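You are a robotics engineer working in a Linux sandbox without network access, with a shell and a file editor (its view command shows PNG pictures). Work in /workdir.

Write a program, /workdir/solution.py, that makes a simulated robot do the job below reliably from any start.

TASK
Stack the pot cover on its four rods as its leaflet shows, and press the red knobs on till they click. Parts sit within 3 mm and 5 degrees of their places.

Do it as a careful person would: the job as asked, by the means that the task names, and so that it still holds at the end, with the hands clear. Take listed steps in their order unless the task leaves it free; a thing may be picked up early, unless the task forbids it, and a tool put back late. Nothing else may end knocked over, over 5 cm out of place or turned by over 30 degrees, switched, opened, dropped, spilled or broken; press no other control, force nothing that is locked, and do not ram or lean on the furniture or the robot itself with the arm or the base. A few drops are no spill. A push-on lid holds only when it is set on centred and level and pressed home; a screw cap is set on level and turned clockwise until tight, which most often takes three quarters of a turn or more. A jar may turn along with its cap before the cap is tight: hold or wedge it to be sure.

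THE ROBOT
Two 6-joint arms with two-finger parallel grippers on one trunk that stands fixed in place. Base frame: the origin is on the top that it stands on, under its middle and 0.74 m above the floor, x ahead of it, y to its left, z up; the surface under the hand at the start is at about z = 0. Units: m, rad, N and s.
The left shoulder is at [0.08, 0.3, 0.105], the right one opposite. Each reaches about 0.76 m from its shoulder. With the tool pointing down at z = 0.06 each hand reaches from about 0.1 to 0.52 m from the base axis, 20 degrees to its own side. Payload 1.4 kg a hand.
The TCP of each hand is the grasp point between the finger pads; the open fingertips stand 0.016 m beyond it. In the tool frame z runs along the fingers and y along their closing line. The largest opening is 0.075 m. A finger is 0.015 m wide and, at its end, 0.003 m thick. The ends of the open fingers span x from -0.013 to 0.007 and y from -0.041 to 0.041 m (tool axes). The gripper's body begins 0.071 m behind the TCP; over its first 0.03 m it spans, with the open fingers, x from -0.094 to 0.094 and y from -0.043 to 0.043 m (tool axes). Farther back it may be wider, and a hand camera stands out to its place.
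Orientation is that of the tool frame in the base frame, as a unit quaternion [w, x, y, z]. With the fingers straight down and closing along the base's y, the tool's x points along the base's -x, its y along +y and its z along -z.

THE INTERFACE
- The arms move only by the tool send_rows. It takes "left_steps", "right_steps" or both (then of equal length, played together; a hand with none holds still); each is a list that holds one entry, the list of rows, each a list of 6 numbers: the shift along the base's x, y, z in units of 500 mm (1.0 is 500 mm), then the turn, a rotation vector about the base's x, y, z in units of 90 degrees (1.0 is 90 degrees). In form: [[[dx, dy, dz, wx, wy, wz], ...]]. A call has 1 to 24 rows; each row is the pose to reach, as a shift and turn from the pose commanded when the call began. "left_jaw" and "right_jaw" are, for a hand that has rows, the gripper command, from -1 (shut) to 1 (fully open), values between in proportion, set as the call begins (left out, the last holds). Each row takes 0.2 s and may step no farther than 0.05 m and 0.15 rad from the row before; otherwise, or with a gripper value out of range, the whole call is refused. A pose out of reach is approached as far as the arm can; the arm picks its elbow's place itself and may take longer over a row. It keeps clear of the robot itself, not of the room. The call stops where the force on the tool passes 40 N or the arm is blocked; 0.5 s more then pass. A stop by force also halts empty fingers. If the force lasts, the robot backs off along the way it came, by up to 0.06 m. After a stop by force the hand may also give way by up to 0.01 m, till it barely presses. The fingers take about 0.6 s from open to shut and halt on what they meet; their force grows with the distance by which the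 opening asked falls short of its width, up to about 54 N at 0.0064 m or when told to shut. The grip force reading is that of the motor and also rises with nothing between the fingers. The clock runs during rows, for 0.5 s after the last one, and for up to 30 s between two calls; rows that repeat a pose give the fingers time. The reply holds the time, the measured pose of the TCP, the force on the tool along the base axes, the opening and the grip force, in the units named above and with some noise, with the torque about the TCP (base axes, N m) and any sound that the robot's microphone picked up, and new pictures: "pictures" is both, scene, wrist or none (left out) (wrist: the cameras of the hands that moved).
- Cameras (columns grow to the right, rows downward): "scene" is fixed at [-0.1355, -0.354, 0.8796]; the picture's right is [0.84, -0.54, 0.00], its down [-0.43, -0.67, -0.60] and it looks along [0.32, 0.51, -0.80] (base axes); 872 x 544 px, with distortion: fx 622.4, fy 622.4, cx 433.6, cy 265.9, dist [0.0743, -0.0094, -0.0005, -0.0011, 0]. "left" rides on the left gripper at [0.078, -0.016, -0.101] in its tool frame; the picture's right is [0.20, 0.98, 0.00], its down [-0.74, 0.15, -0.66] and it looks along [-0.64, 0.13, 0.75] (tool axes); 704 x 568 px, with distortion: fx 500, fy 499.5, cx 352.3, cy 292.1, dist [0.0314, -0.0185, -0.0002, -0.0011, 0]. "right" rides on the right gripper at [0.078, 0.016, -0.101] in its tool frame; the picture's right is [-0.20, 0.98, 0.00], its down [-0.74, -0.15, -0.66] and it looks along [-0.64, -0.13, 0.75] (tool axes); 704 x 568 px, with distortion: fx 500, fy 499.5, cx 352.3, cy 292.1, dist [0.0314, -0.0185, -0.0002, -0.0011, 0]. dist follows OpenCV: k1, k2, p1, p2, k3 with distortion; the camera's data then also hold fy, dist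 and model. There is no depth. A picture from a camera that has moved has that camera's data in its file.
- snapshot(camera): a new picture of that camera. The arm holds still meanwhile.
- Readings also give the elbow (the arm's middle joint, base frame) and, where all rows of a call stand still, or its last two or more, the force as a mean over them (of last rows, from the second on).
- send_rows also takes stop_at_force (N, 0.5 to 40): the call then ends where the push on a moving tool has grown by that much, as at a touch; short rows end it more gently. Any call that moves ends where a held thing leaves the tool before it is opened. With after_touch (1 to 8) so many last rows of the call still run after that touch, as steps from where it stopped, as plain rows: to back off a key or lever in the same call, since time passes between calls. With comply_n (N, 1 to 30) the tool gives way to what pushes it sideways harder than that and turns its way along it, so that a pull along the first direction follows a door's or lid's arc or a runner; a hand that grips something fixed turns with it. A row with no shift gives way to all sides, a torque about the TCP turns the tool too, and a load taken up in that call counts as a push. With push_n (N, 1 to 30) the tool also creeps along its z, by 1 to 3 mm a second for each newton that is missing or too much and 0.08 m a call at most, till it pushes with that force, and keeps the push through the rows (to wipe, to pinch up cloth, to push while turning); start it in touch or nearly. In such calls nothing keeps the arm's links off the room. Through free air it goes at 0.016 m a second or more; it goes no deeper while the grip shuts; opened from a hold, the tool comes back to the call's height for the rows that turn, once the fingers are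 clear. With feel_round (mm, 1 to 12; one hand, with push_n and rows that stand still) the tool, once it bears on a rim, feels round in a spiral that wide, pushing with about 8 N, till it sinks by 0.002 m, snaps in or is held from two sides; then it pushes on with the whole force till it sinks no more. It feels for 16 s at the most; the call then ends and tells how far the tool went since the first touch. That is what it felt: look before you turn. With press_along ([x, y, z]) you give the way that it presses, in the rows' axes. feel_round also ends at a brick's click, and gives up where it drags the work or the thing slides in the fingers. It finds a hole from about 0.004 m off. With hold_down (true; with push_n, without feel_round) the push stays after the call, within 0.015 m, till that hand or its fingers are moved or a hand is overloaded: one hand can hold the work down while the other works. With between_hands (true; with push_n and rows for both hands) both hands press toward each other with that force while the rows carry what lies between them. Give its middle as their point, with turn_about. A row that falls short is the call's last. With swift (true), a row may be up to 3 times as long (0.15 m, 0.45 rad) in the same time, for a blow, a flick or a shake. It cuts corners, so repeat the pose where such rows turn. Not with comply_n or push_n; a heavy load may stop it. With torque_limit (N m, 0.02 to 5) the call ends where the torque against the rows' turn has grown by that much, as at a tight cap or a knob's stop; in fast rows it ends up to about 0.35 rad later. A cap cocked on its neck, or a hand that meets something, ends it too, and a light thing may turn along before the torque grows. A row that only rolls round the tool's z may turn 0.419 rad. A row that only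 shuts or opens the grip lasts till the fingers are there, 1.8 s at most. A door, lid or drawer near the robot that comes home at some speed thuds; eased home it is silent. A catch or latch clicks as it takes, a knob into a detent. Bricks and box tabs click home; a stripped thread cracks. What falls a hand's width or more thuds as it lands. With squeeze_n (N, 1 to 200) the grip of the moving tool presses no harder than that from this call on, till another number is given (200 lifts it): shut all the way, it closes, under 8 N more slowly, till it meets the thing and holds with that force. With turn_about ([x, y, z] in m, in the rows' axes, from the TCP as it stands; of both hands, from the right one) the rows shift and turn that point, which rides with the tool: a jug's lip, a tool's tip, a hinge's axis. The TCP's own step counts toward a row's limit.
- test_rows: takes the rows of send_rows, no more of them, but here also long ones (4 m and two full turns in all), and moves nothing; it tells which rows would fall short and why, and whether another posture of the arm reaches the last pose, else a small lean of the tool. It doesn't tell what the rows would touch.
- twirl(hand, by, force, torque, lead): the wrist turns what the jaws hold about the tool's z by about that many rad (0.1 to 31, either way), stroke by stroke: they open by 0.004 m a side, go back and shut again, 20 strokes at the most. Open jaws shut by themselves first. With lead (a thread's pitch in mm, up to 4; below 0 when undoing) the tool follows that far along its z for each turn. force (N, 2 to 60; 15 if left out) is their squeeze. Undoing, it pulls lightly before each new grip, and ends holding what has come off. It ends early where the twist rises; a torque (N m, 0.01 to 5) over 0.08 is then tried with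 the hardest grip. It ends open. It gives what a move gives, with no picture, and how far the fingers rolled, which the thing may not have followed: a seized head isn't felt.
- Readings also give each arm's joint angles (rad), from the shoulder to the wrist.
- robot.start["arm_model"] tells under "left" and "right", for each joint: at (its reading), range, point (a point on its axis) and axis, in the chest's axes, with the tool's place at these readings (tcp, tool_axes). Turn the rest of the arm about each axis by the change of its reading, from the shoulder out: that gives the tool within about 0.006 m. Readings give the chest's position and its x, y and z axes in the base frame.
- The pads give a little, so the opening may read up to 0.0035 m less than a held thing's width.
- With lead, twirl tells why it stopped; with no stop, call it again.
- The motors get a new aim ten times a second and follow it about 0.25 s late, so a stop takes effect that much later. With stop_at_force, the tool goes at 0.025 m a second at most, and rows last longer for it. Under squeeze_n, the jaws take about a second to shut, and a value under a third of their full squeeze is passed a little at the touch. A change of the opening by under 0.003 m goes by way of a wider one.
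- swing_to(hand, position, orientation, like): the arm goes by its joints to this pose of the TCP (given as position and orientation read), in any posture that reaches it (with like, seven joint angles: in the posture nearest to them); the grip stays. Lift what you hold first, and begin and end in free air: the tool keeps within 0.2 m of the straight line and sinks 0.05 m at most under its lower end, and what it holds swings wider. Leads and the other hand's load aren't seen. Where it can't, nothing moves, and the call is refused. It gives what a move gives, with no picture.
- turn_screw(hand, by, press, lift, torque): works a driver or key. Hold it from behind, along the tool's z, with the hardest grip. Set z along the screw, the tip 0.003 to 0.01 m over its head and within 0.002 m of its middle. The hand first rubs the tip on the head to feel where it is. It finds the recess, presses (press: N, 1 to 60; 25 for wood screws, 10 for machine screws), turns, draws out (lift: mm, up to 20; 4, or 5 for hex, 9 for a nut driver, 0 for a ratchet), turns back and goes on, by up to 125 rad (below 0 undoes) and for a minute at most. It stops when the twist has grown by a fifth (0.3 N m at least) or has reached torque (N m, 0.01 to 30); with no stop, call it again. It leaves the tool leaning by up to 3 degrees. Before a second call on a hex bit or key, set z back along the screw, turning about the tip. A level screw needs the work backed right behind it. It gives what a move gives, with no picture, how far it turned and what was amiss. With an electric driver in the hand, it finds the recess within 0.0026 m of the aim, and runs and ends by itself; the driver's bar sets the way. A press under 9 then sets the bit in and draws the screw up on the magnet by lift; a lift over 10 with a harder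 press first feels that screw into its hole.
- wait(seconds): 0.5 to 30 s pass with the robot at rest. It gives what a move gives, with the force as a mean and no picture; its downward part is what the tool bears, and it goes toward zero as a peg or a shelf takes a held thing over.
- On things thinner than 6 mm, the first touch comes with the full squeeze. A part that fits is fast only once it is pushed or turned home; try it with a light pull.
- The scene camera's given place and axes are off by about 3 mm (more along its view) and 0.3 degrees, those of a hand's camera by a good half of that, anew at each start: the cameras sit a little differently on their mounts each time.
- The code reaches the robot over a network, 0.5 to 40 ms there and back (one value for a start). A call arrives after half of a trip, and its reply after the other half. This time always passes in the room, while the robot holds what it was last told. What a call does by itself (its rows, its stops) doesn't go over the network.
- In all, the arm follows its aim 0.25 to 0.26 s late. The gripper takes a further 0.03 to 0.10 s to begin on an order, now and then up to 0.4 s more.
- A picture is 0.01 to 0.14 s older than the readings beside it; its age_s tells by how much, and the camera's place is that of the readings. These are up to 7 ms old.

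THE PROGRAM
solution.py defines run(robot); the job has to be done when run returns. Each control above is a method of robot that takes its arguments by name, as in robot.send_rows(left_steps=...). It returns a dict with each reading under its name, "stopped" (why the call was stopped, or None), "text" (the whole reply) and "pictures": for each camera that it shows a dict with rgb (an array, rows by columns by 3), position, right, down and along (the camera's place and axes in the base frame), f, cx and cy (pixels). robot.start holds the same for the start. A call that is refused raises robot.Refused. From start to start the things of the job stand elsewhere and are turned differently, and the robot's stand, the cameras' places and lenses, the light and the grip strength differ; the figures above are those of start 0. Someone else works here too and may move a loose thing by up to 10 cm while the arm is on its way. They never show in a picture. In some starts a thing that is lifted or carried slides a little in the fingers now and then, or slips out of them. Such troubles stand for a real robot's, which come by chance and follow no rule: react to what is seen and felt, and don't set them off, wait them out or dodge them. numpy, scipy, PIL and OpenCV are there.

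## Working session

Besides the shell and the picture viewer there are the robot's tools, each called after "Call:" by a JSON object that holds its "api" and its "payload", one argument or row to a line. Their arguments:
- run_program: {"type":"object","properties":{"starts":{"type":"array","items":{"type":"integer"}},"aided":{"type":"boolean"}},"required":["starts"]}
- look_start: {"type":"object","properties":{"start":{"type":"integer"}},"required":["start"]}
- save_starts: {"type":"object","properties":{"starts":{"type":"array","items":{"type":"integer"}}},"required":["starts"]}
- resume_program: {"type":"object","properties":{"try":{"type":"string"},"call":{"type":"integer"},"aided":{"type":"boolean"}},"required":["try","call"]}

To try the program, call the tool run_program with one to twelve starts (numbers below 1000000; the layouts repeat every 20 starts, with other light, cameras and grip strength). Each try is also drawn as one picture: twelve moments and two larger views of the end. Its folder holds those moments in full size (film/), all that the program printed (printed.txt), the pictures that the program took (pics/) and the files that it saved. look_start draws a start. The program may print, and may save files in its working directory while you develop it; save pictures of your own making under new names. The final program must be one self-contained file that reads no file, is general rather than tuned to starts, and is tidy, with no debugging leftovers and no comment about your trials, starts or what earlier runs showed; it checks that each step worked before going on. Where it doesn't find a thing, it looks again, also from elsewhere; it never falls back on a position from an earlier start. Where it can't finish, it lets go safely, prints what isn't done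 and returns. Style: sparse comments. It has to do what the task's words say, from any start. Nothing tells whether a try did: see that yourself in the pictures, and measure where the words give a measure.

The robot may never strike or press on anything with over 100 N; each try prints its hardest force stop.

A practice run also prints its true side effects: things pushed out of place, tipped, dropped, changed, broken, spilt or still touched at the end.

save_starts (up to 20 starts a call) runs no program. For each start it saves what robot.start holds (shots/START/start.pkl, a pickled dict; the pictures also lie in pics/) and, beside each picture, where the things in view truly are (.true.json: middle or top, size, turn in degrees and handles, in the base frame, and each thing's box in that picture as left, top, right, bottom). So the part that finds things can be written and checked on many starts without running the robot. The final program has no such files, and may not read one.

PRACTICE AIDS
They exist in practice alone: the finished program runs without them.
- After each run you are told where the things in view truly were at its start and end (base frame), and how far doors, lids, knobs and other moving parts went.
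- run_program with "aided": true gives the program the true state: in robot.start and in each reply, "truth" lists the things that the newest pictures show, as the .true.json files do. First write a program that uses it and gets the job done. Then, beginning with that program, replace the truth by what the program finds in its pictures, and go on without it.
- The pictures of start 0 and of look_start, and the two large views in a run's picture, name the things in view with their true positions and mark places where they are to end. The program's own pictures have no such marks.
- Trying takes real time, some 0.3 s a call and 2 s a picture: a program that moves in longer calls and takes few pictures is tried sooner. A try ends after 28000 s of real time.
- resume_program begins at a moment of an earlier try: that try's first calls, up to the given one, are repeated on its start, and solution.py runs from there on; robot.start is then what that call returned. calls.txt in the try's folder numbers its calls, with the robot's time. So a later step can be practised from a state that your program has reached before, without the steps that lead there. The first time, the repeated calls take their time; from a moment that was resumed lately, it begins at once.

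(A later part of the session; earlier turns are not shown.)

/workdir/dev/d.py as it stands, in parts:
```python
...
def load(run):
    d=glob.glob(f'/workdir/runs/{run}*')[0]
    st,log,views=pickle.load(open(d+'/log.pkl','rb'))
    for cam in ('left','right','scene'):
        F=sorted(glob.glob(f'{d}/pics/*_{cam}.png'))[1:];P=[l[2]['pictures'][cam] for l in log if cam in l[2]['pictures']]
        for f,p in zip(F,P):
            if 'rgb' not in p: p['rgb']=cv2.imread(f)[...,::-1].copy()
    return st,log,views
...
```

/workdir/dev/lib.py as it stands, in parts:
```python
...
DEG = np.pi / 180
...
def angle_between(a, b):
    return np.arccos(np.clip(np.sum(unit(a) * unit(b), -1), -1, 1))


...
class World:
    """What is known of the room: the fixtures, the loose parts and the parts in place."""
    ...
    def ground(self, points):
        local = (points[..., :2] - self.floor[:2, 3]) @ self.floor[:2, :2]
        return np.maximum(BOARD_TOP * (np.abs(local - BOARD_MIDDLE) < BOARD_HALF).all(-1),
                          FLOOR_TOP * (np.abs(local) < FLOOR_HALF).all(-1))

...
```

```bash
cd /workdir; cat src/45_parts.py
```

```text
# ---------------------------------------------------------------- slats and knobs

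KNOB_RADIUS = 0.013
KNOB_HALF = 0.0135
KNOB_PROFILE = ((0.013, 0.0), (0.013, 0.014), (0.011, 0.021), (0.0063, 0.0255), (0.0001, 0.027))
KNOB_HOLE = 0.004


def knob_surface(count):
    return np.vstack([ring([0, 0, z - KNOB_HALF], r, count)[:, :3] for r, z in KNOB_PROFILE])


KNOB_SURFACE = knob_surface(64)


def knob_outline(eye):
    along = unit(-eye)
    across = unit(np.cross(along, [0.36, 0.48, 0.8]))
    flat = (KNOB_SURFACE - eye) @ np.c_[across, np.cross(along, across), along]
    flat = flat[:, :2] / flat[:, 2:]
    hull = cv2.convexHull((1000 * flat).astype(np.float32), returnPoints=False)[:, 0]
    hull = np.r_[hull, hull[0]]
    length = np.r_[0, np.cumsum(np.linalg.norm(np.diff(flat[hull], axis=0), axis=1))]
    length /= length[-1]
    before, here, after = (np.array([np.interp((np.arange(56) / 56 + d) % 1, length, column)
                                     for column in KNOB_SURFACE[hull].T]).T for d in (-0.01, 0, 0.01))
    edges = [np.c_[here, unit(after - before), np.full(len(here), RED_STEP)]]
    if unit(eye + KNOB_HALF * Z)[2] < -0.15:
        edges.append(ring(-KNOB_HALF * Z, KNOB_HOLE, 12))
    return np.vstack(edges)


SLAT_HOLES = np.array([[x * ROD_SPAN, 0, z * SLAT_HALF[2]] for x, z in CORNERS])
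SLAT_EDGES = np.array([np.roll([X, a * Y, b * Z], axis, 1) for axis in range(3) for a, b in CORNERS])


def bar_outline(eye):
    """The visible edges of a slat, with points spaced evenly as seen from the eye."""
    along, a, b = np.moveaxis(SLAT_EDGES, 1, 0)
    corner = (a + b) * SLAT_HALF
    sight_a, sight_b = (np.sum((eye - corner) * face, 1) for face in (a, b))
    inner = (sight_a > 0) & (sight_b > 0)
    on_a = np.where(inner, sight_a < sight_b, (sight_a > 0) != (sight_a + sight_b > 0))[:, None]
    middle = corner - CHAMFER * (on_a * b + (1 - on_a) * a)
    foot, half = along @ eye, along @ SLAT_HALF - CHAMFER
    distance = np.linalg.norm(middle + foot[:, None] * along - eye, axis=1)
    low, high = np.arctan2(-half - foot, distance), np.arctan2(half - foot, distance)
    span = (high - low) * ((sight_a > 0) | (sight_b > 0)) * np.where(along[:, 0], 1, 2)
    counts = np.ceil(120 * span / max(span.sum(), 1e-6)).astype(int)
    k = np.repeat(np.arange(len(counts)), counts)
    share = (np.cumsum(counts)[k] - np.arange(len(k)) - 0.5) / counts[k]
    offset = foot[k] + distance[k] * np.tan(low[k] + share * (high - low)[k])
    return np.c_[middle[k] + offset[:, None] * along[k], along[k], np.full(len(k), STEP)]


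def slat_outline(eye):
    holes = [ring(hole, HOLE_RADIUS, 14 if np.linalg.norm(eye - hole) > 0.11 else 28) for hole in SLAT_HOLES
             if unit(eye - hole)[2] * np.sign(hole[2]) > 0.15]
    return np.vstack([bar_outline(eye)] + holes)


def balance(view, world):
    """Takes out of the view's colours the cast that the grey board shows."""
    grid = np.array(list(itertools.product(np.linspace(-0.95, 0.95, 20), np.linspace(-0.97, 0.97, 45))))
    points = carry(world.floor, np.c_[BOARD_MIDDLE + grid * BOARD_HALF, np.full(len(grid), BOARD_TOP)])
    points = points[view.shows(points, world.screens(), 0.008)]
    if len(points) > 20:
        grey = np.median(sample(view.image, view.project(points)), 0) + 1
        gain = np.clip(BOARD_TINT * grey[1] / grey, 0.82, 1.2)
        unclipped = np.clip((254 - view.image) / 15, 0, 1)
        view.colours = np.minimum(view.image * (1 + (gain - 1) * unclipped), 255).astype(np.float32)
        view.board_grey = grey.min()


def likeness(rgb, kind):
    """From 0 to 1, how well colours match a kind of part."""
    r, g, b = rgb[..., 0], rgb[..., 1], rgb[..., 2]
    if kind == 'red':
        margin = np.minimum((r - g) / (r + 12) - 0.33, (r + b - 2 * g) / (r + 12) - 0.2)
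    elif kind == 'yellow':
        margin = np.minimum((2 * g - b - r) / (r + 12) - 0.11, (r - g) / (r + 12) + 0.08)
    elif kind == 'blue':
        margin = (b - r) / (b + 12) - 0.22
    else:
        most = np.maximum(np.maximum(r, g), b)
        margin = np.minimum(0.18 - (most - np.minimum(np.minimum(r, g), b)) / (most + 12), (most - 70) / 200)
    return np.clip(0.5 + margin / 0.14, 0, 1)


@functools.cache
def part_skin(is_knob):
    return knob_surface(12) if is_knob else skin([Box(np.eye(4), SLAT_HALF).corners()], 0.011)


class Part:
    def __init__(self, kind, pose, match=0.0, sharpness=0.0):
        self.kind, self.pose = kind, pose
        self.match, self.sharpness = match, sharpness
        self.is_knob = kind == 'red'
        self.name = 'knob' if self.is_knob else kind + ' slat'
        self.half = np.array([KNOB_RADIUS, KNOB_RADIUS, KNOB_HALF]) if self.is_knob else SLAT_HALF
        self.outline = knob_outline if self.is_knob else slat_outline
        self.failures = []
        self.certain = True

    @property
    def skin(self):
        return part_skin(self.is_knob)

    def box(self):
        return Box(self.pose, self.half)

    def tilt(self):
        return np.arccos(np.clip(self.pose[2, 2] if self.is_knob else abs(self.pose[2, 2]), -1, 1))

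    def colour_share(self, view, solids=()):
        """How much of it the view shows, and how much of that has its colour."""
        grid = np.array(list(itertools.product(np.linspace(-1, 1, 3 if self.is_knob else 15), (-1, 0, 1), (-1, 1))))
        points = carry(self.pose, grid * self.half * ([0.45] * 3 if self.is_knob else [0.95, 0.5, 0.5]))
        seen = view.shows(points, solids)
        if not seen.any():
            return 0.0, 0.0
        return seen.mean(), likeness(sample(view.colours, view.project(points[seen])), self.kind).mean()


def face_up(part):
    """The part's frame, for a slat turned so that z is its uppermost face, and whether that has the holes."""
    if part.is_knob:
        return part.pose, True
    frames = part.pose @ about(X, np.arange(4) * np.pi / 2)
    k = frames[:, 2, 2].argmax()
    return frames[k], k % 2 == 0


def levelled(part):
    up = face_up(part)[0][:3, 2]
    return nudged(part.pose, np.r_[0, 0, 0, unit(np.cross(up, Z)) * angle_between(up, Z)])


def hole_evidence(view, pose, holes, solids):
    """Above 0 where the view shows dark holes at these places on the pose's z faces, below 0 where it shows none."""
    total = 0.0
    eye = carry(inv(pose), [view.eye])[0]
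    for hole in holes:
        points = carry(pose, np.vstack([ring(hole, r, 10)[:, :3] for r in (0.0018, 0.009)]))
        breadth = unit(eye - hole)[2] * np.sign(hole[2]) * 2 * HOLE_RADIUS * view.scale(points[0])
        if breadth > 1.5 and view.shows(points[:10], solids).all():
            light = sample(view.image, view.project(points)) + 10
            ratio = (np.median(light[:10], 0) / np.median(light[10:], 0)).min()
            total += min(breadth, 10) * np.clip((0.84 - ratio) / 0.14, -1, 1)
    return total


def rested(world, pose, points):
    points = carry(pose, points)
    return shift((world.ground(points) - points[:, 2]).max() * Z) @ pose


def sighted(view, pose, pixel):
    """The pose moved, at its own height, to where the pixel shows it."""
    return shift(view.at_height(pixel, pose[2, 3]) - pose[:3, 3]) @ pose


def leanings(world, pose, points):
    """The pose lying level and, where it overhangs the board's edge, leaning from it."""
    poses = [rested(world, pose, points)]
    local = carry(inv(world.floor) @ pose, points)[:, :2] - BOARD_MIDDLE
    outside = np.abs(local) - BOARD_HALF
    if outside.max(1).min() < 0.004 and outside.mean(0).max() > -0.008:
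        k = outside.mean(0).argmax()
        edge = np.cross(Z, world.floor[:3, k] * np.sign(local[0, k]))
        reach = outside[:, k].max()
        angle = np.arcsin(min(BOARD_TOP / max(reach, 1e-3), 0.55))
        poses += [rested(world, nudged(pose, np.r_[0, 0, 0, angle * edge]), points),
                  shift(-BOARD_TOP * Z * (poses[0][2, 3] > 0.02)) @ poses[0]]
    return poses


def unrest(world, part, poses, points):
    """How far poses of a part are from lying at rest: sunk into something, or with no support on one side."""
    points = carry(poses, points).astype(np.float32)
    props = [box for box in world.parts(world.stacked) if box.distance(part.pose[:3, 3]) > 0.008]
    height = points[..., 2]
    for box in [world.board()] + world.cover() + world.parts(world.loose) + props:
        if box.distance(points[..., ::5, :]).min() < 0.02:
            height = np.minimum(height, np.maximum(box.distance(points), 0 if box in props else -1))
    sides = (points - poses[..., None, :3, 3]) @ ring([0, 0, 0], 1, 8)[:, :3].T > -0.004
    hanging = np.where(sides, height[..., None], np.inf).min(-2).max(-1)
    return np.maximum(hanging, 0) + np.maximum(-height.min(-1), 0)


def grounded(view, world, part):
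    """Slides the part along the line of sight to where it rests. False if it then does not."""
    ray = part.pose[:3, 3] - view.eye
    blur = 0.002 + np.sqrt(view.doubt(part.pose[:3, 3])[2, 2])
    steps = np.linspace(-3, 3, 31)
    poses = shift(steps[:, None] * ray * (0.004 + 0.02 * np.linalg.norm(ray))) @ part.pose
    cost = steps ** 2 + (unrest(world, part, poses, part.skin) / blur) ** 2
    if cost.min() > 12:
        return False
    part.pose = poses[cost.argmin()]
    if face_up(part)[0][2, 2] > np.cos(3.5 * DEG):
        part.pose = levelled(part)
    poses = shift(np.linspace(-0.005, 0.005, 21)[:, None] * Z) @ part.pose
    part.pose = poses[(unrest(world, part, poses, part.skin) - 0.1 * poses[:, 2, 3]).argmin()]
    return True


def slat_guesses(view, world, kind):
    """Places and headings at which a bar of the kind's colour stands out."""
    plan = Plan(0.004)
    if kind == 'white':
        image, z = np.log(view.image.min(2) + 20), 0.035
    else:
        image, z = likeness(view.colours, kind), 0.024
    flat, inside = plan.flatten(view, cv2.GaussianBlur(image, (0, 0), 1.0), z)
    rim = np.min([plan.along(flat, [offset]) for offset in ring([0, 0, 0], 0.0095, 8)[:, :2]], 0)
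    holes = np.tanh(4 * np.maximum(ndimage.maximum_filter(rim - flat, 3), 0))
    flat = cv2.GaussianBlur(flat, (0, 0), 0.8)
    yaws, scores = np.arange(0, 180, 6) * DEG, []
    for yaw in yaws:
        u, v = about(Z, yaw)[:2, :2].T
        line = plan.along(flat, np.linspace(-0.018, 0.018, 5)[:, None] * u)
        bar = plan.along(line, [-0.007 * v, 0 * v, 0.007 * v])
        sides = [plan.along(line, [s * (0.022 if kind == 'white' else 0.03) * v]) for s in (-1, 1)]
        rise = np.minimum(bar - sides[0], bar - sides[1]) + 0.15 * (2 * bar - sides[0] - sides[1])
        ends = plan.along(flat, [0.075 * u, -0.075 * u]) - plan.along(flat, [0.092 * u, -0.092 * u])
        drilled = np.minimum(plan.along(holes, [ROD_SPAN * u]), plan.along(holes, [-ROD_SPAN * u]))
        scores.append(plan.along(np.tanh(2 * rise), [-0.055 * u, 0 * u, 0.055 * u]) + 0.4 * np.tanh(2 * ends) + drilled)
    best = np.max(scores, 0) * inside * world.likely(plan.xy) ** 0.3
    peaks = np.argwhere((best == ndimage.maximum_filter(best, 13)) & (best > 0.25))
    peaks = sorted(map(tuple, peaks), key=lambda p: -best[p])
    guesses = [shift([*plan.xy[p], z]) @ about(Z, yaws[np.argmax([s[p] for s in scores])]) for p in peaks]
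    spine = np.linspace(-0.07, 0.07, 9)[:, None] * X
    leaflet = [world.leaflet().corners()]
    return [g for g in guesses if view.shows(carry(g, spine), leaflet).mean() > 0.5][:6 if kind == 'white' else 4]


def sharpness(view, fit):
    """About the inverse of the fit's error in millimetres."""
    middle = fit.pose[:3, 3]
    return fit.share ** 2 / (1000 / view.scale(middle) + 100 * np.sqrt(np.trace(view.doubt(middle)[:3, :3])))


def support(fit):
    """How much speaks for a fit: the more of it is in view, the more its match counts."""
    return -1 if fit is None else min((fit.match - 0.4) * fit.share, fit.match - 0.4)


def contrast(view, part, solids):
    """Up to 1, how well a slat stands out: by its colour or, if white, as lighter than the board and both sides."""
    if part.kind != 'white':
        return part.colour_share(view, solids)[1]
    section = 0.001 * np.array([[0, 8, 15], [0, 19, 14], [0, 24, 14], [0, 19, -14], [0, 24, -14]])
    sides = []
    for side in (-1, 1):
        points = carry(face_up(part)[0], np.linspace(-0.072, 0.072, 19)[:, None, None] * X + section * [1, side, 1])
        points = points[view.shows(points[:, 0], solids) & view.shows(points[:, 2], solids)]
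        light = np.log(sample(view.image, view.project(points)).min(-1) + 20)
        beyond = np.minimum(light[:, 1:3].max(1), light[:, 3:].max(1))
        rise = light[:, 0] - np.maximum(beyond, np.log(1.35 * view.board_grey + 20))
        sides.append(np.clip(rise / 0.1, -1, 1).sum() / max(len(rise), 5))
    return min(sides)


def shows_end(view, pose, solids):
    def outline(eye):
        edges = bar_outline(eye)
        return edges[edges[:, 3] == 0]

    fit = Fit([view], outline, pose, pose, 1e-10 * np.eye(6), (2,), solids)
    return fit.match > 0.45 and fit.share > 0.1


def propped(view, world, slat):
    """Poses at rest, on or against something, that line up with the slat as the view sees it."""
    pose, ray = slat.pose, slat.pose[:3, 3] - view.eye
    across = np.r_[0, 0, 0, unit(np.cross(ray, pose[:3, 0]))]
    pitched = nudged(pose, np.outer(np.sinh(np.linspace(-1.8, 1.8, 23)) * 25 * DEG, across))
    turned = pitched[:, None] @ about(X, np.arange(-30, 46, 15) * DEG)
    heights = np.geomspace(0.014, 0.145, 24)[:, None]
    poses = shift((heights - pose[2, 3]) * ray / ray[2]) @ turned.reshape(-1, 1, 4, 4)
    edges = np.array([[x, y, z] for x in np.linspace(-1, 1, 11) for y, z in CORNERS]) * SLAT_HALF
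    cost = unrest(world, slat, poses, edges)
    return [poses[k, cost[k].argmin()] for k in np.argsort(cost.min(1))[:70] if cost[k].min() < 0.012]


def fit_bar(view, kind, starts, cov, reaches, solids):
    """The best fit of a slat's edges from the best places round the starting poses, or None."""
    found = []
    for pose in starts:
        edges, _ = edges_in_view(view, bar_outline, pose, solids)
        if len(edges) > 25:
            for score, move in view.best_shifts(edges, 0.016 * view.scale(pose[:3, 3]), 3):
                moved = sighted(view, pose, view.project(pose[:3, 3]) + move)
                found.append((score + 0.3 * Part(kind, moved).colour_share(view, solids)[1], moved))
    fits = [Fit([view], bar_outline, pose, pose, cov, reaches, solids)
            for _, pose in sorted(found, key=lambda f: -f[0])[:max(9, len(starts) // 2)]]
    return max(fits, key=support, default=None)


def fit_slat(view, world, kind, starts, solids):
    """The slat that best explains the edges round the starting poses, or None. It may lean on something."""
    cov = np.diag([0.012, 0.012, 0.002, 0.05, 0.05, 0.08]) ** 2 + view.doubt(starts[0][:3, 3])
    pixels = view.scale(starts[0][:3, 3]) / 1000
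    reaches = np.maximum(np.array([4, 3, 2, 1.5, 1, 1]) * pixels, 2)
    starts = [nudged(start, np.r_[0, 0, 0, 0, 0, yaw * DEG]) @ about(X, roll * DEG)
              for start in starts for yaw, roll in ((-4, 0), (0, 0), (4, 0), (-2, 90), (2, 90))]
    fit = fit_bar(view, kind, starts, cov, reaches, solids)
    if fit is None:
        return None
    if fit.match < 0.68 and contrast(view, Part(kind, fit.pose), solids) > (0.25 if kind == 'white' else 0.55):
        other = fit_bar(view, kind, propped(view, world, Part(kind, fit.pose)), 4 * cov, reaches, solids)
        other, random = max(fit, other, key=support), np.random.default_rng(0)
        for k in range(24 if 0.3 < other.match < 0.68 else 0):
            start = other.jolted(random, 4 * cov, (300, 1000, 3000)[k % 3]) @ about(X, k * np.pi / 2)
            other = max(other, Fit([view], bar_outline, start, start, 4 * cov, reaches, solids), key=support)
        fit = other if other.match > max(fit.match + 0.08, 0.5) else fit
    if fit.match < 0.35:
        return None
    if not shows_end(view, fit.pose, solids) and contrast(view, Part(kind, fit.pose), solids) > 0.5:
        starts = fit.pose @ shift(np.outer(np.linspace(-0.09, 0.09, 10), X))
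        fit = max(fit, fit_bar(view, kind, starts, cov, reaches, solids), key=support)
    poses = fit.pose @ about(X, [0, np.pi / 2])
    evidence = [hole_evidence(view, pose, SLAT_HOLES, solids) for pose in poses]
    pose = poses[np.argmax(evidence)]
    return judged(view, world, Fit([view], slat_outline, pose, pose, cov, reaches[2:], solids), max(evidence), solids)


def judged(view, world, fit, holes, solids):
    """The slat that a fit stands for, or None. A fit that only hints at one is noted as a glimpse."""
    colours = [Part(name, fit.pose).colour_share(view, solids)[1] for name in LAYERS[:3]]
    part = Part(LAYERS[np.argmax(np.multiply(colours, [1.5, 1.5, 1]))], fit.pose, fit.match, sharpness(view, fit))
    stands_out, ends = contrast(view, part, solids), shows_end(view, fit.pose, solids)
    rests = grounded(view, world, part)
    part.info = (fit.match, fit.share, holes, stands_out, ends, max(colours), rests)  # DBG
    part.certain = holes > 2 or part.kind != 'white'
    if holes < -2 or max(colours) < 0.45 or (not part.certain and world.leaflet().distance(part.pose[:3, 3]) < 0.03):
        return None
    steep = face_up(part)[0][2, 2] < np.cos(32 * DEG)
    needed = (0.45 + 0.2 * (1 - fit.share) + 0.1 * (holes < 2) + max(0.22 * (not rests), 0.1 * steep)
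              + 0.25 * (1 - max(stands_out, 0)) * (steep or not part.certain))
    enough = fit.share > (0.35 if ends and stands_out > 0.8 else 0.5) and (ends or holes > 2)
    if fit.match > needed and enough and angle_between(view.eye - fit.pose[:3, 3], Z) < 72 * DEG:
        return part
    if fit.match > 0.45 and fit.share > 0.2 and stands_out > 0.8:
        view.glimpses.append(part)
    return None


def knob_guesses(view, world):
    """Middles of the red blobs that have a knob's size."""
    red = (likeness(view.colours, 'red') > 0.5).astype(np.uint8)
    red = ndimage.binary_fill_holes(cv2.morphologyEx(cv2.medianBlur(red, 3), cv2.MORPH_CLOSE, np.ones((9, 9))))
    depth = cv2.distanceTransform(np.pad(red, 1).astype(np.uint8), cv2.DIST_L2, 5)[1:-1, 1:-1].copy()
    blob, guesses = np.argwhere(red)[:, ::-1], []
    while depth.max() > 3:
        v, u = np.unravel_index(depth.argmax(), depth.shape)
        radius = depth[v, u]
        cv2.circle(depth, (int(u), int(v)), int(1.3 * radius) + 1, 0, -1)
        spot = view.at_height([u, v], BOARD_TOP + KNOB_HALF)
        expected = KNOB_RADIUS * view.scale(spot)
        if 0.55 < radius / expected < 1.6 and world.open_to_parts(spot[:2]):
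            middle = np.array([u, v])
            for _ in range(3):
                middle = blob[np.linalg.norm(blob - middle, axis=1) < 1.2 * expected].mean(0)
            guesses.append(middle)
    return guesses


def fit_knob(view, world, middle, solids):
    """The knob, upright, leaning or lying, that best explains the blob round a pixel."""
    spot = view.at_height(middle, world.ground(view.at_height(middle, BOARD_TOP + KNOB_HALF)) + KNOB_HALF)
    pixels = view.scale(spot) / 1000
    reaches = np.maximum(np.array([4, 3, 2, 1.2, 0.8, 0.8]) * pixels, 2)
    starts = [(np.eye(4), np.eye(3) * 1e-5, 0.06)]
    for heading in about(Z, np.arange(0, 360, 30) * DEG):
        swing = heading[:3, :3] @ np.diag([0.002, 0.1, 0.3]) ** 2 @ heading[:3, :3].T
        starts.append((heading @ about(Y, 97 * DEG), swing, 0))
        if pixels > 1.5:
            starts.append((heading @ about(Y, 40 * DEG), swing, -0.05))
    ray, fits = view.rays(middle), []
    for rotation, swing, bias in starts:
        cov = view.doubt(spot) + block_diag(0.003 ** 2 * np.eye(3) + 0.015 ** 2 * np.outer(ray, ray), swing)
        fit = Fit([view], knob_outline, shift(spot) @ rotation, shift(spot) @ rotation, cov, reaches, solids)
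        fits.append((fit.match + bias + 0.015 * hole_evidence(view, fit.pose, [-KNOB_HALF * Z], solids), fit))
    fit = max(fits, key=lambda f: f[0])[1]
    part = Part('red', fit.pose, fit.match, sharpness(view, fit))
    rests = grounded(view, world, part)
    colour = part.colour_share(view, solids)[1]
    part.info = (fit.match, fit.share, fits[0][1].match, colour, rests)  # DBG
    return part if fit.match > (0.45 if rests else 0.7) and fit.share > 0.5 and colour > 0.6 else None


def lengthwise(part, pose):
    """The pose and, for a slat, the same shifted along its length, where its long edges would look alike."""
    steps = [0] if part.is_knob else sorted(range(-14, 15), key=abs)
    return pose @ shift(0.007 * np.outer(steps, X))


def refit(view, part, starts, cov, solids=()):
    """The best fit of a part that is expected near the first of the poses, or else near another."""
    pixels = view.scale(starts[0][:3, 3]) / 1000
    reaches = np.maximum(np.array([4, 3, 2, 1.5, 1, 0.7, 0.7]) * pixels, 2)
    fits = [Fit([view], part.outline, starts[0], starts[0], cov, reaches[3:], solids)]
    fits += [Fit([view], part.outline, pose, pose, cov, reaches, solids) for pose in starts]
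    enough = max(0.8 * fits[0].count, 12)
    return max(fits, key=lambda f: f.match * min(f.count / enough, 1) - min(3 * apart(f.pose, starts[0]), 0.12))


def fit_held(view, part, tool, in_hand, usual_match):
    """Fits a part between the pads. Where that is worse than usual, it tries poses that a slide could give."""
    def merit(fit):
        d = gap(prior, fit.pose)
        return fit.match * min(fit.count / enough, 1) - min(0.002 * d @ inv(slide) @ d, 0.2)

    axes, prior = np.kron(np.eye(2), tool[:3, :3]), tool @ in_hand
    spread = 0.001 * np.array([5, 1, 4, 4, 60, 4] if part.is_knob else [5, 2, 4, 12, 100, 12])
    slide, loose = (axes @ np.diag(spread * [k, 1, k, 1, k, 1]) ** 2 @ axes.T for k in (1, 5))
    fit = Fit([view], part.outline, prior, prior, slide, (6, 4, 3, 3))
    if fit.match > usual_match - 0.03:
        return fit
    random, enough = np.random.default_rng(0), max(0.8 * fit.count, 12)
    fit = max(fit, refit(view, part, lengthwise(part, prior), loose), key=merit)
    for k in range(250):
        if k >= 100 and fit.match > 0.68:
            break
        if k < 24 or k % 5 < 1 + 2 * (fit.match < 0.68):
            start = nudged(prior, np.linalg.cholesky((1 + k % 3) * slide) @ random.normal(size=6))
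            reaches = (24, 16, 11, 8, 6, 4, 3, 3)
        else:
            start, reaches = fit.jolted(random, slide / 2, (1000, 300, 30)[k % 3]), (11, 8, 6, 4, 3, 3)[k % 4:]
        fit = max(fit, Fit([view], part.outline, start, prior, loose, reaches), key=merit)
    return fit


def find_parts(view, world, kinds=LAYERS):
    solids = world.screens(world.loose)
    found = [fit_knob(view, world, guess, solids) for guess in knob_guesses(view, world)]
    found += [fit_slat(view, world, part.kind, [part.pose], solids) for part in world.loose
              if not part.is_knob and part.colour_share(view, solids)[0] > 0.5]
    for kind in sorted(set(kinds) - {'red'}):
        for guess in slat_guesses(view, world, kind):
            middle = view.project(guess[:3, 3] - (0.012 if kind == 'white' else 0) * Z)
            starts = [sighted(view, pose, middle) for pose in leanings(world, guess, part_skin(False))]
            found.append(fit_slat(view, world, kind, starts, solids))
    parts = []
    for part in sorted(filter(None, found), key=lambda p: -p.match):
        if all(other.box().distance(part.pose[:3, 3]) > 0.004 for other in parts + world.stacked):
            parts.append(part)
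    return parts
```

View /tmp/m.png

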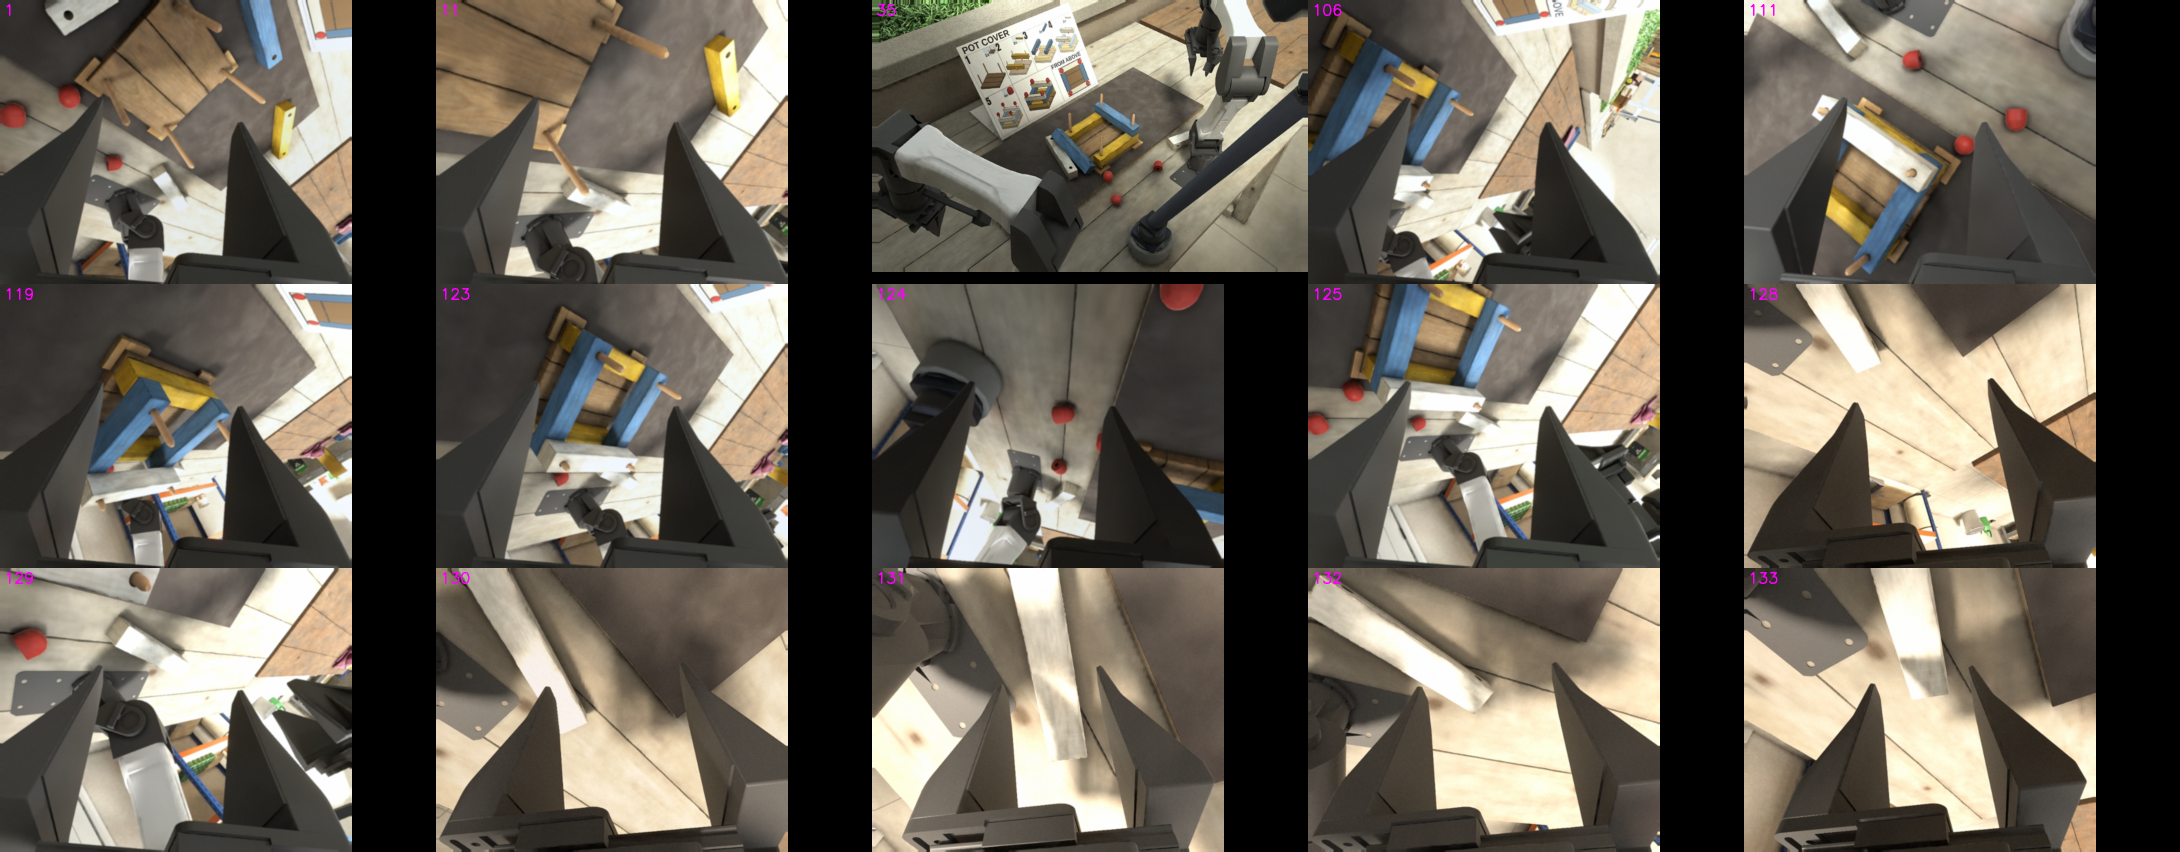

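```bash
cd /workdir/dev; cat tcmp.py; cat tcmp2.py; cat d.py | head -60; ls /tmp/*.pkl | head -20; for r in 016_start210 017_start210 016_start204 017_start204; do echo $r; grep -c search ../runs/$r/trace.txt; done; for r in ../runs/016_*; do grep -c search $r/trace.txt; done | tr '\n' ' '
```

```text
"""tcmp.py lib|lib_old[:k/n]  -> pure slat detection on recorded views, against the truth"""
import sys,importlib
arg=sys.argv[1].split(':');sys.modules['lib']=importlib.import_module(arg[0])
from tdet import *
k,n=map(int,(arg[1] if len(arg)>1 else '0/1').split('/'))
runs=(arg[2].split(',') if len(arg)>2 else ['017_start210','017_start205','017_start206','014_start35','015_start53','014_start38','012_start23','015_start46'])[k::n]
res=[]
for run in runs:
    st,log,views=load(run);W0=mkview(log,views[0])[1];off=floor_off(st,log,W0)
    alltrue=[t for r in [st]+[l[2] for l in log] for t in true_parts(r.get('truth') or [],W0,off)]
    for i,d in enumerate(views):
        if d['held'] or len(d['stacked'])>=6: continue
        v,W=mkview(log,d);tp=true_parts(v.truth or [],W,off)
        kinds=[c for c in LAYERS[:3] if W.free_seats(c)];solids=W.screens(W.loose);t0=time.time();found=[]
        for kind in kinds:
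            for g in slat_guesses(v,W,kind):
                mid=v.project(g[:3,3]-(0.012 if kind=='white' else 0)*Z)
                found.append(fit_slat(v,W,kind,[sighted(v,p,mid) for p in leanings(W,g,part_skin(False))],solids))
        parts=[]
        for p in sorted(filter(None,found),key=lambda p:-p.match):
            if all(o.box().distance(p.pose[:3,3])>.004 for o in parts+W.stacked): parts.append(p)
        res.append(('time',run,i,time.time()-t0))
        for p in parts:
            dd=min([apart(p.pose,t.pose) for t in alltrue if t.kind==p.kind])
            res.append(('ok' if dd<.012 else 'off' if dd<.04 else 'false',run,i,dd,f'{brief(p)} {np.round(p.info,2)}'))
        for p in getattr(v,'glimpses',[]):
            if all(o.box().distance(p.pose[:3,3])>.02 for o in parts+W.stacked):
                res.append(('glimpse',run,i,min([apart(p.pose,t.pose) for t in alltrue if t.kind==p.kind]),f'{brief(p)} {np.round(p.info,2)}'))
        for t in tp:
            if t.is_knob or any(apart(t.pose,s.pose)<.01 for s in W.stacked): continue
            sh=v.shows(carry(t.pose,t.skin),solids+[o.box().corners() for o in tp if o is not t]).mean()
            res.append(('true',run,i,sh,any(p.kind==t.kind and apart(p.pose,t.pose)<.04 for p in parts),t.kind,t.t,t.pose[:3,3],v.scale(t.pose[:3,3])/1000))
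    pickle.dump(res,open(f'/tmp/cmp_{arg[0]}_{k}.pkl','wb'))
import sys,glob,pickle,numpy as np
for name in sys.argv[1].split(','):
    R=[r for f in glob.glob(f'/tmp/cmp_{name}_[0-9].pkl') for r in pickle.load(open(f,'rb'))]
    T=[r[3] for r in R if r[0]=='time'];G=[r[3] for r in R if r[0]=='glimpse']
    print(name,'views',len(T),'time',round(np.mean(T),2),round(max(T),1),{k:sum(r[0]==k for r in R) for k in('ok','off','false')},'median err',round(1000*np.median([r[3] for r in R if r[0]=='ok']),2),'glimpses',len(G),'near',sum(g<.08 for g in G))
    for white in (0,1):
        print('  white' if white else '  colour',[(a,sum(r[4] for r in S),len(S)) for a,b in((.3,.5),(.5,.7),(.7,.85),(.85,1.1)) for S in [[r for r in R if r[0]=='true' and a<=r[3]<b and (r[5]=='white')==white]]])
    if len(sys.argv)>2:
        for r in R:
            if r[0] in sys.argv[2].split(','): print(r[0],r[1][:3]+'_'+r[1][9:],r[2],round(r[3],3),r[4])
            if 'miss' in sys.argv[2] and r[0]=='true' and r[3]>.7 and not r[4]: print('miss',r[1][:3]+'_'+r[1][9:],r[2],round(r[3],2),r[5],r[6],(r[7]*1000).round(),round(r[8],1))
"""Dataset helpers."""
from u import *
from lib import *
import lib
def load(run):
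    d=glob.glob(f'/workdir/runs/{run}*')[0]
    st,log,views=pickle.load(open(d+'/log.pkl','rb'))
    for cam in ('left','right','scene'):
        F=sorted(glob.glob(f'{d}/pics/*_{cam}.png'))[1:];P=[l[2]['pictures'][cam] for l in log if cam in l[2]['pictures']]
        for f,p in zip(F,P):
            if 'rgb' not in p: p['rgb']=cv2.imread(f)[...,::-1].copy()
    return st,log,views
def mkview(log,v):
    reply=log[v['call']-1][2]
    view=View(reply['pictures'][v['cam']],v['pose'],v['cov'],list(v['robot']));view.truth=reply.get('truth')
    W=World();W.floor=v['floor'];W.loose=[Part(k,p) for k,p in v['loose']];W.stacked=[Part(k,p) for k,p in v['stacked']]
    balance(view,W)
    return view,W
def draw(im,v,part,c=(0,255,0),solids=()):
    e,_=edges_in_view(v,part.outline,part.pose,solids)
    for u in v.project(e[:,:3]): cv2.circle(im,tuple((u*4).round().astype(int)),4,c,-1,cv2.LINE_AA,2)
def img(v,label=None):
    im=v.image.astype(np.uint8).copy()
    if label is not None: cv2.putText(im,str(label),(8,30),0,1,(255,0,255),2)
    return im
if __name__=='__main__':
    st,log,views=load(sys.argv[1]);ims=[]
    for i in eval(sys.argv[2]):
        v,W=mkview(log,views[i]);im=img(v,i)
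        if views[i]['held']: v.robot.pop();draw(im,v,Part(views[i]['held'][0],v.pose@inv(views[i]['mount'])@views[i]['held'][1]))
        ims.append(im)
    montage(ims,int(sys.argv[3]),'/tmp/m.png',float(sys.argv[4]))
/tmp/cand0.pkl
/tmp/cand1.pkl
/tmp/candf0.pkl
/tmp/candf1.pkl
/tmp/cmp_lib_0.pkl
/tmp/cmp_lib_1.pkl
/tmp/cmp_lib_old_0.pkl
/tmp/cmp_lib_old_1.pkl
/tmp/play0.pkl
/tmp/play1.pkl
016_start210
017_start210
37
016_start204
017_start204
0grep: ../runs/016_start210/trace.txt: No such file or directory
grep: ../runs/016_start204/trace.txt: No such file or directory
grep: ../runs/016_start200/trace.txt: No such file or directory
grep: ../runs/016_start201/trace.txt: No such file or directory
grep: ../runs/016_start202/trace.txt: No such file or directory
grep: ../runs/016_start203/trace.txt: No such file or directory
grep: ../runs/016_start204/trace.txt: No such file or directory
grep: ../runs/016_start205/trace.txt: No such file or directory
grep: ../runs/016_start206/trace.txt: No such file or directory
grep: ../runs/016_start207/trace.txt: No such file or directory
grep: ../runs/016_start208/trace.txt: No such file or directory
grep: ../runs/016_start209/trace.txt: No such file or directory
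grep: ../runs/016_start210/trace.txt: No such file or directory
grep: ../runs/016_start211/trace.txt: No such file or directory
```

```bash
cd /workdir/dev; cat > trate.py <<'EOF'
from d import *
R=[r for f in glob.glob('/tmp/cmp_lib_[0-9].pkl') for r in pickle.load(open(f,'rb')) if r[0]=='true' and r[3]>.6]
V={}
rows=[]
for r in R:
    if r[1] not in V: V[r[1]]=pickle.load(open(f'/workdir/runs/{r[1]}/log.pkl','rb'))[2]
    d=V[r[1]][r[2]];eye=d['pose'][:3,3]
    W=World();W.floor=d['floor']
    rows.append((r[5]=='white',W.ground(r[7])>0,d['cam']=='scene',r[8],angle_between(eye-r[7],Z)/DEG,r[4]))
A=np.array(rows,float)
for white,board in ((0,None),(1,1),(1,0)):
    S=A[(A[:,0]==white)&(A[:,2]==0)&((A[:,1]==board) if board is not None else True)]
    print('white',white,'board',board)
    for a,b in ((0,.8),(.8,1.1),(1.1,1.5),(1.5,9)):
        print('  px',a,[f'{c}: {int(T[:,5].sum())}/{len(T)}' for c,e in((0,30),(30,45),(45,55),(55,65),(65,90)) for T in [S[(S[:,3]>=a)&(S[:,3]<b)&(S[:,4]>=c)&(S[:,4]<e)]]])
    T=A[(A[:,0]==white)&(A[:,2]==1)&((A[:,1]==board) if board is not None else True)];print('  scene',T[:,5].sum(),len(T))
EOF
python3 trate.py; cat mock.py | head -120
```

```text
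white 0 board None
  px 0 ['0: 0/0', '30: 0/0', '45: 0/0', '55: 0/0', '65: 4/4']
  px 0.8 ['0: 0/0', '30: 0/0', '45: 4/4', '55: 17/20', '65: 4/6']
  px 1.1 ['0: 3/3', '30: 2/2', '45: 3/3', '55: 18/19', '65: 0/0']
  px 1.5 ['0: 14/14', '30: 28/31', '45: 49/55', '55: 2/6', '65: 0/0']
  scene 3.0 3
white 1 board 1
  px 0 ['0: 0/0', '30: 0/0', '45: 0/0', '55: 0/0', '65: 0/0']
  px 0.8 ['0: 0/0', '30: 0/0', '45: 0/0', '55: 6/6', '65: 3/6']
  px 1.1 ['0: 0/0', '30: 5/5', '45: 7/11', '55: 7/8', '65: 3/3']
  px 1.5 ['0: 3/4', '30: 14/25', '45: 28/32', '55: 7/10', '65: 3/3']
  scene 5.0 5
white 1 board 0
  px 0 ['0: 0/0', '30: 0/0', '45: 0/0', '55: 0/0', '65: 0/0']
  px 0.8 ['0: 0/0', '30: 0/0', '45: 1/1', '55: 1/1', '65: 0/0']
  px 1.1 ['0: 0/0', '30: 2/3', '45: 2/2', '55: 1/1', '65: 0/0']
  px 1.5 ['0: 6/7', '30: 2/3', '45: 1/2', '55: 0/0', '65: 0/0']
  scene 0.0 0
"""Kinematic stand-in for the robot, with mocked perception: tests the logic only."""
from tplan import *
import lib
class Refused(Exception): pass
class Mock:
    Refused=Refused
    def __init__(s,seed,faults):
        s.rng=rng=np.random.default_rng(seed);s.W,A=world_of(seed%20,rng);s.A={a.name:a for a in A};s.start=A[0].robot.start;s.t=0;s.faults=faults;s.notes=[]
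        W=s.W
        if seed>=100: W.loose=[]
        for k in LAYERS:
            while sum(p.kind==k for p in W.loose)<len(W.free_seats(k)):
                p=Part(k,None);s.scatter(p,np.r_[.32,W.floor[1,3]],[.19,.38],.15);W.loose.append(p)
        for a in A: a.calibration.values=rng.normal(size=24)*Calibration.SPREAD*.8;a.jaw=.075
        s.worst=1
    def scatter(s,p,c,r,tip):
        W=s.W
        for k in range(2000):
            T=shift([*(c+s.rng.uniform(-1,1,2)*r*(1+k/200)),.03])@about(Z,s.rng.uniform(0,7))
            if s.rng.random()<tip: T=T@about(X,np.pi/2)
            if T[0,3]<.13: continue
            p.pose=T;T=min(leanings(W,T,p.skin),key=lambda T:unrest(W,p,T[None],p.skin)[0]);P=carry(T,p.skin)
            boxes=W.cover()+W.parts([p])+[W.leaflet()]+W.MAST+[a.at_rest()[0] for a in s.A.values()]
            if unrest(W,p,T[None],p.skin)[0]<.002 and min(b.distance(P).min() for b in boxes)>.012 and min(np.linalg.norm(T[:2,3]-a.chain.base[:2]) for a in s.A.values())>.125: p.pose=T;return
    def pic(s,cam):
        p=dict(s.start['pictures'][cam]);p['rgb']=p['rgb']*0
        if cam!='scene':
            a=s.A[cam];T=a.command@a.calibration.given_mount
            p.update(position=T[:3,3],right=T[:3,0],down=T[:3,1],along=T[:3,2])
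        return {cam:p}
    def snapshot(s,camera): return dict(pictures=s.pic(camera))
    def send_rows(s,**kw):
        n='left' if 'left_steps' in kw else 'right';a=s.A[n];W=s.W;rows=np.array(kw[n+'_steps'][0])*([.5]*3+[np.pi/2]*3);stopped=None;text=''
        P=np.array([a.command]+[nudged(a.command,r) for r in rows]);d=gap(P[:-1],P[1:])
        assert len(rows)<=24 and np.linalg.norm(d[:,:3],axis=1).max()<=.05 and np.linalg.norm(d[:,3:],axis=1).max()<=.15,(len(rows),d)
        if n+'_jaw' in kw:
            w=(kw[n+'_jaw']+1)/2*.075
            if w<.02 and not a.held:
                for p in W.loose:
                    if p.box().distance(carry(a.pose,[[0,0,.012]]))[0]<0: a.held=p;a.in_hand=inv(a.pose)@p.pose;W.loose.remove(p);break
                if a.held:
                    H=a.in_hand;k=np.abs(H[1,:3]).argmax();v=H[:3,k]*np.sign(H[1,k])
                    if p.is_knob: v=unit(Y-H[:3,2]*H[1,2])
                    a.in_hand=nudged(H,np.r_[0,-H[1,3],0,np.cross(v,Y)])
            elif w>.03 and a.held:
                p=a.held;a.held=None;p.pose=a.pose@a.in_hand
                if any(apart(p.pose,t.pose)<.003 for t in W.free_seats(p.kind)): W.stacked.append(p)
                else:
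                    if p.tilt()<.7: p.pose=levelled(p)
                    p.pose=rested(W,p.pose,p.skin);W.loose.append(p)
            a.opening=.026 if a.held else w
        for T in P[1:]:
            q,sl=a.chain.solve(T)
            if sl<-.005: s.notes.append(f'limit {sl:.3f}')
            if 'stop_at_force' in kw:
                low=(a.calibration.tool(q)@a.in_hand)[2,3] if a.held and a.held.is_knob else carry(a.calibration.tool(q),[[0,0,.016]])[0,2]-KNOB_HALF if a.opening<.01 else 1
                if .1<low<.1313: T=shift((.1313-low)*Z)@T;q=a.chain.solve(T)[0];stopped='force';text='sound: a click'
            a.command=T;a.q=q;s.t+=.4 if 'stop_at_force' in kw else .2
            r=a.room(q[None],a.opening)[0]
            if r<-.004: s.notes.append(f'touch {r*1000:.0f}');trace('TOUCH',r)
            if a.held and s.faults and 'stop_at_force' not in kw and len(rows)>2:
                if s.rng.random()<.02: a.in_hand=nudged(a.in_hand,s.rng.normal(size=6)*[.003,0,.002,0,.07,0]);trace('SLIDE')
                if s.rng.random()<.004: p=a.held;a.held=None;a.opening=0;s.scatter(p,a.pose[:2,3],.05,.5);W.loose.append(p);stopped='left';trace('SLIP')
            if stopped: break
        if s.faults and len(rows)>2 and 'stop_at_force' not in kw and W.loose and s.rng.random()<.02:
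            p=min(W.loose,key=lambda p:apart(p.pose,a.pose));s.scatter(p,p.pose[:2,3],.07,0);trace('MOVED',p.kind)
        s.t+=.5
        r=dict(time_s=s.t,stopped=stopped,heard=text,pictures=s.pic(n) if 'pictures' in kw else {})
        for m,b in s.A.items():
            j=np.zeros(7);j[b.chain.used]=b.q*b.chain.sign+b.chain.zero
            r.update({m+'_joint angles':j,m+'_position':b.command[:3,3],m+'_gripper_width':b.opening,m+'_force':[0,0,0]})
        s.now=a
        return r
def install(M):
    lib.find_floor=lambda v:(99,M.W.floor)
    def locate(view,floor,cov,solids=()):
        if view.size[0]>800: return None
        view.pose=M.now.pose@M.now.calibration.mount()
        return view.pose,np.diag([1e7]*3+[1e6]*3)
    lib.locate_camera=locate
    def find(view,world,kinds=LAYERS):
        out=[]
        for p in M.W.loose:
            sh=view.shows(carry(p.pose,p.skin),M.W.screens([p])).mean()
            if sh>.6: out.append(Part(p.kind,p.pose.copy(),.8,view.scale(p.pose[:3,3])/1000*sh*sh))
        return out
    lib.find_parts=find
    def share(self,view,solids=()):
        return view.shows(carry(self.pose,self.skin),solids).mean(),float(any(p.kind==self.kind and apart(p.pose,self.pose)<.015 for p in M.W.loose+M.W.stacked))
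    Part.colour_share=share
    def refit(view,part,pose,cov,solids):
        f=R();a=M.now;f.share=1;pose=pose[0]
        c=[p.pose for p in M.W.loose+M.W.stacked if p.kind==part.kind]+[shift([9,9,9])]
        if a.held: c=[view.pose@inv(a.calibration.mount())@a.in_hand]
        T=min(c,key=lambda T:apart(T,pose));f.match=.8*(apart(T,pose)<.012)
        if part.is_knob: f.pose=nudged(pose,np.r_[T[:3,3]-pose[:3,3],np.cross(pose[:3,2],T[:3,2])])
        else: f.pose=min([T]+[T@about(x,np.pi) for x in (X,Y,Z)],key=lambda T:np.linalg.norm(gap(T,pose)))
        return f
    lib.refit=refit
    lib.fit_held=lambda view,part,tool,H,m:refit(view,part,[tool@H],None,None)
if __name__=='__main__':
    for seed in eval(sys.argv[1]):
        VERBOSE[0]=len(sys.argv)>2
        M=Mock(seed,40<=seed<100 or seed>=200);install(M);t0=time.time();msgs=[]
        lib.print=(lambda *a:(msgs.append(' '.join(map(str,a))),VERBOSE[0] and print(*a)))
        rec=Rec(M);lib._run(rec)
        print(seed,len(M.W.stacked),'sim',round(M.t),'cpu',round(time.time()-t0),'pics',len(rec.views),M.notes[:4],[] if VERBOSE[0] else [m.replace('Trouble: ','')[:60] for m in msgs[:-1]][:6],flush=True)
```

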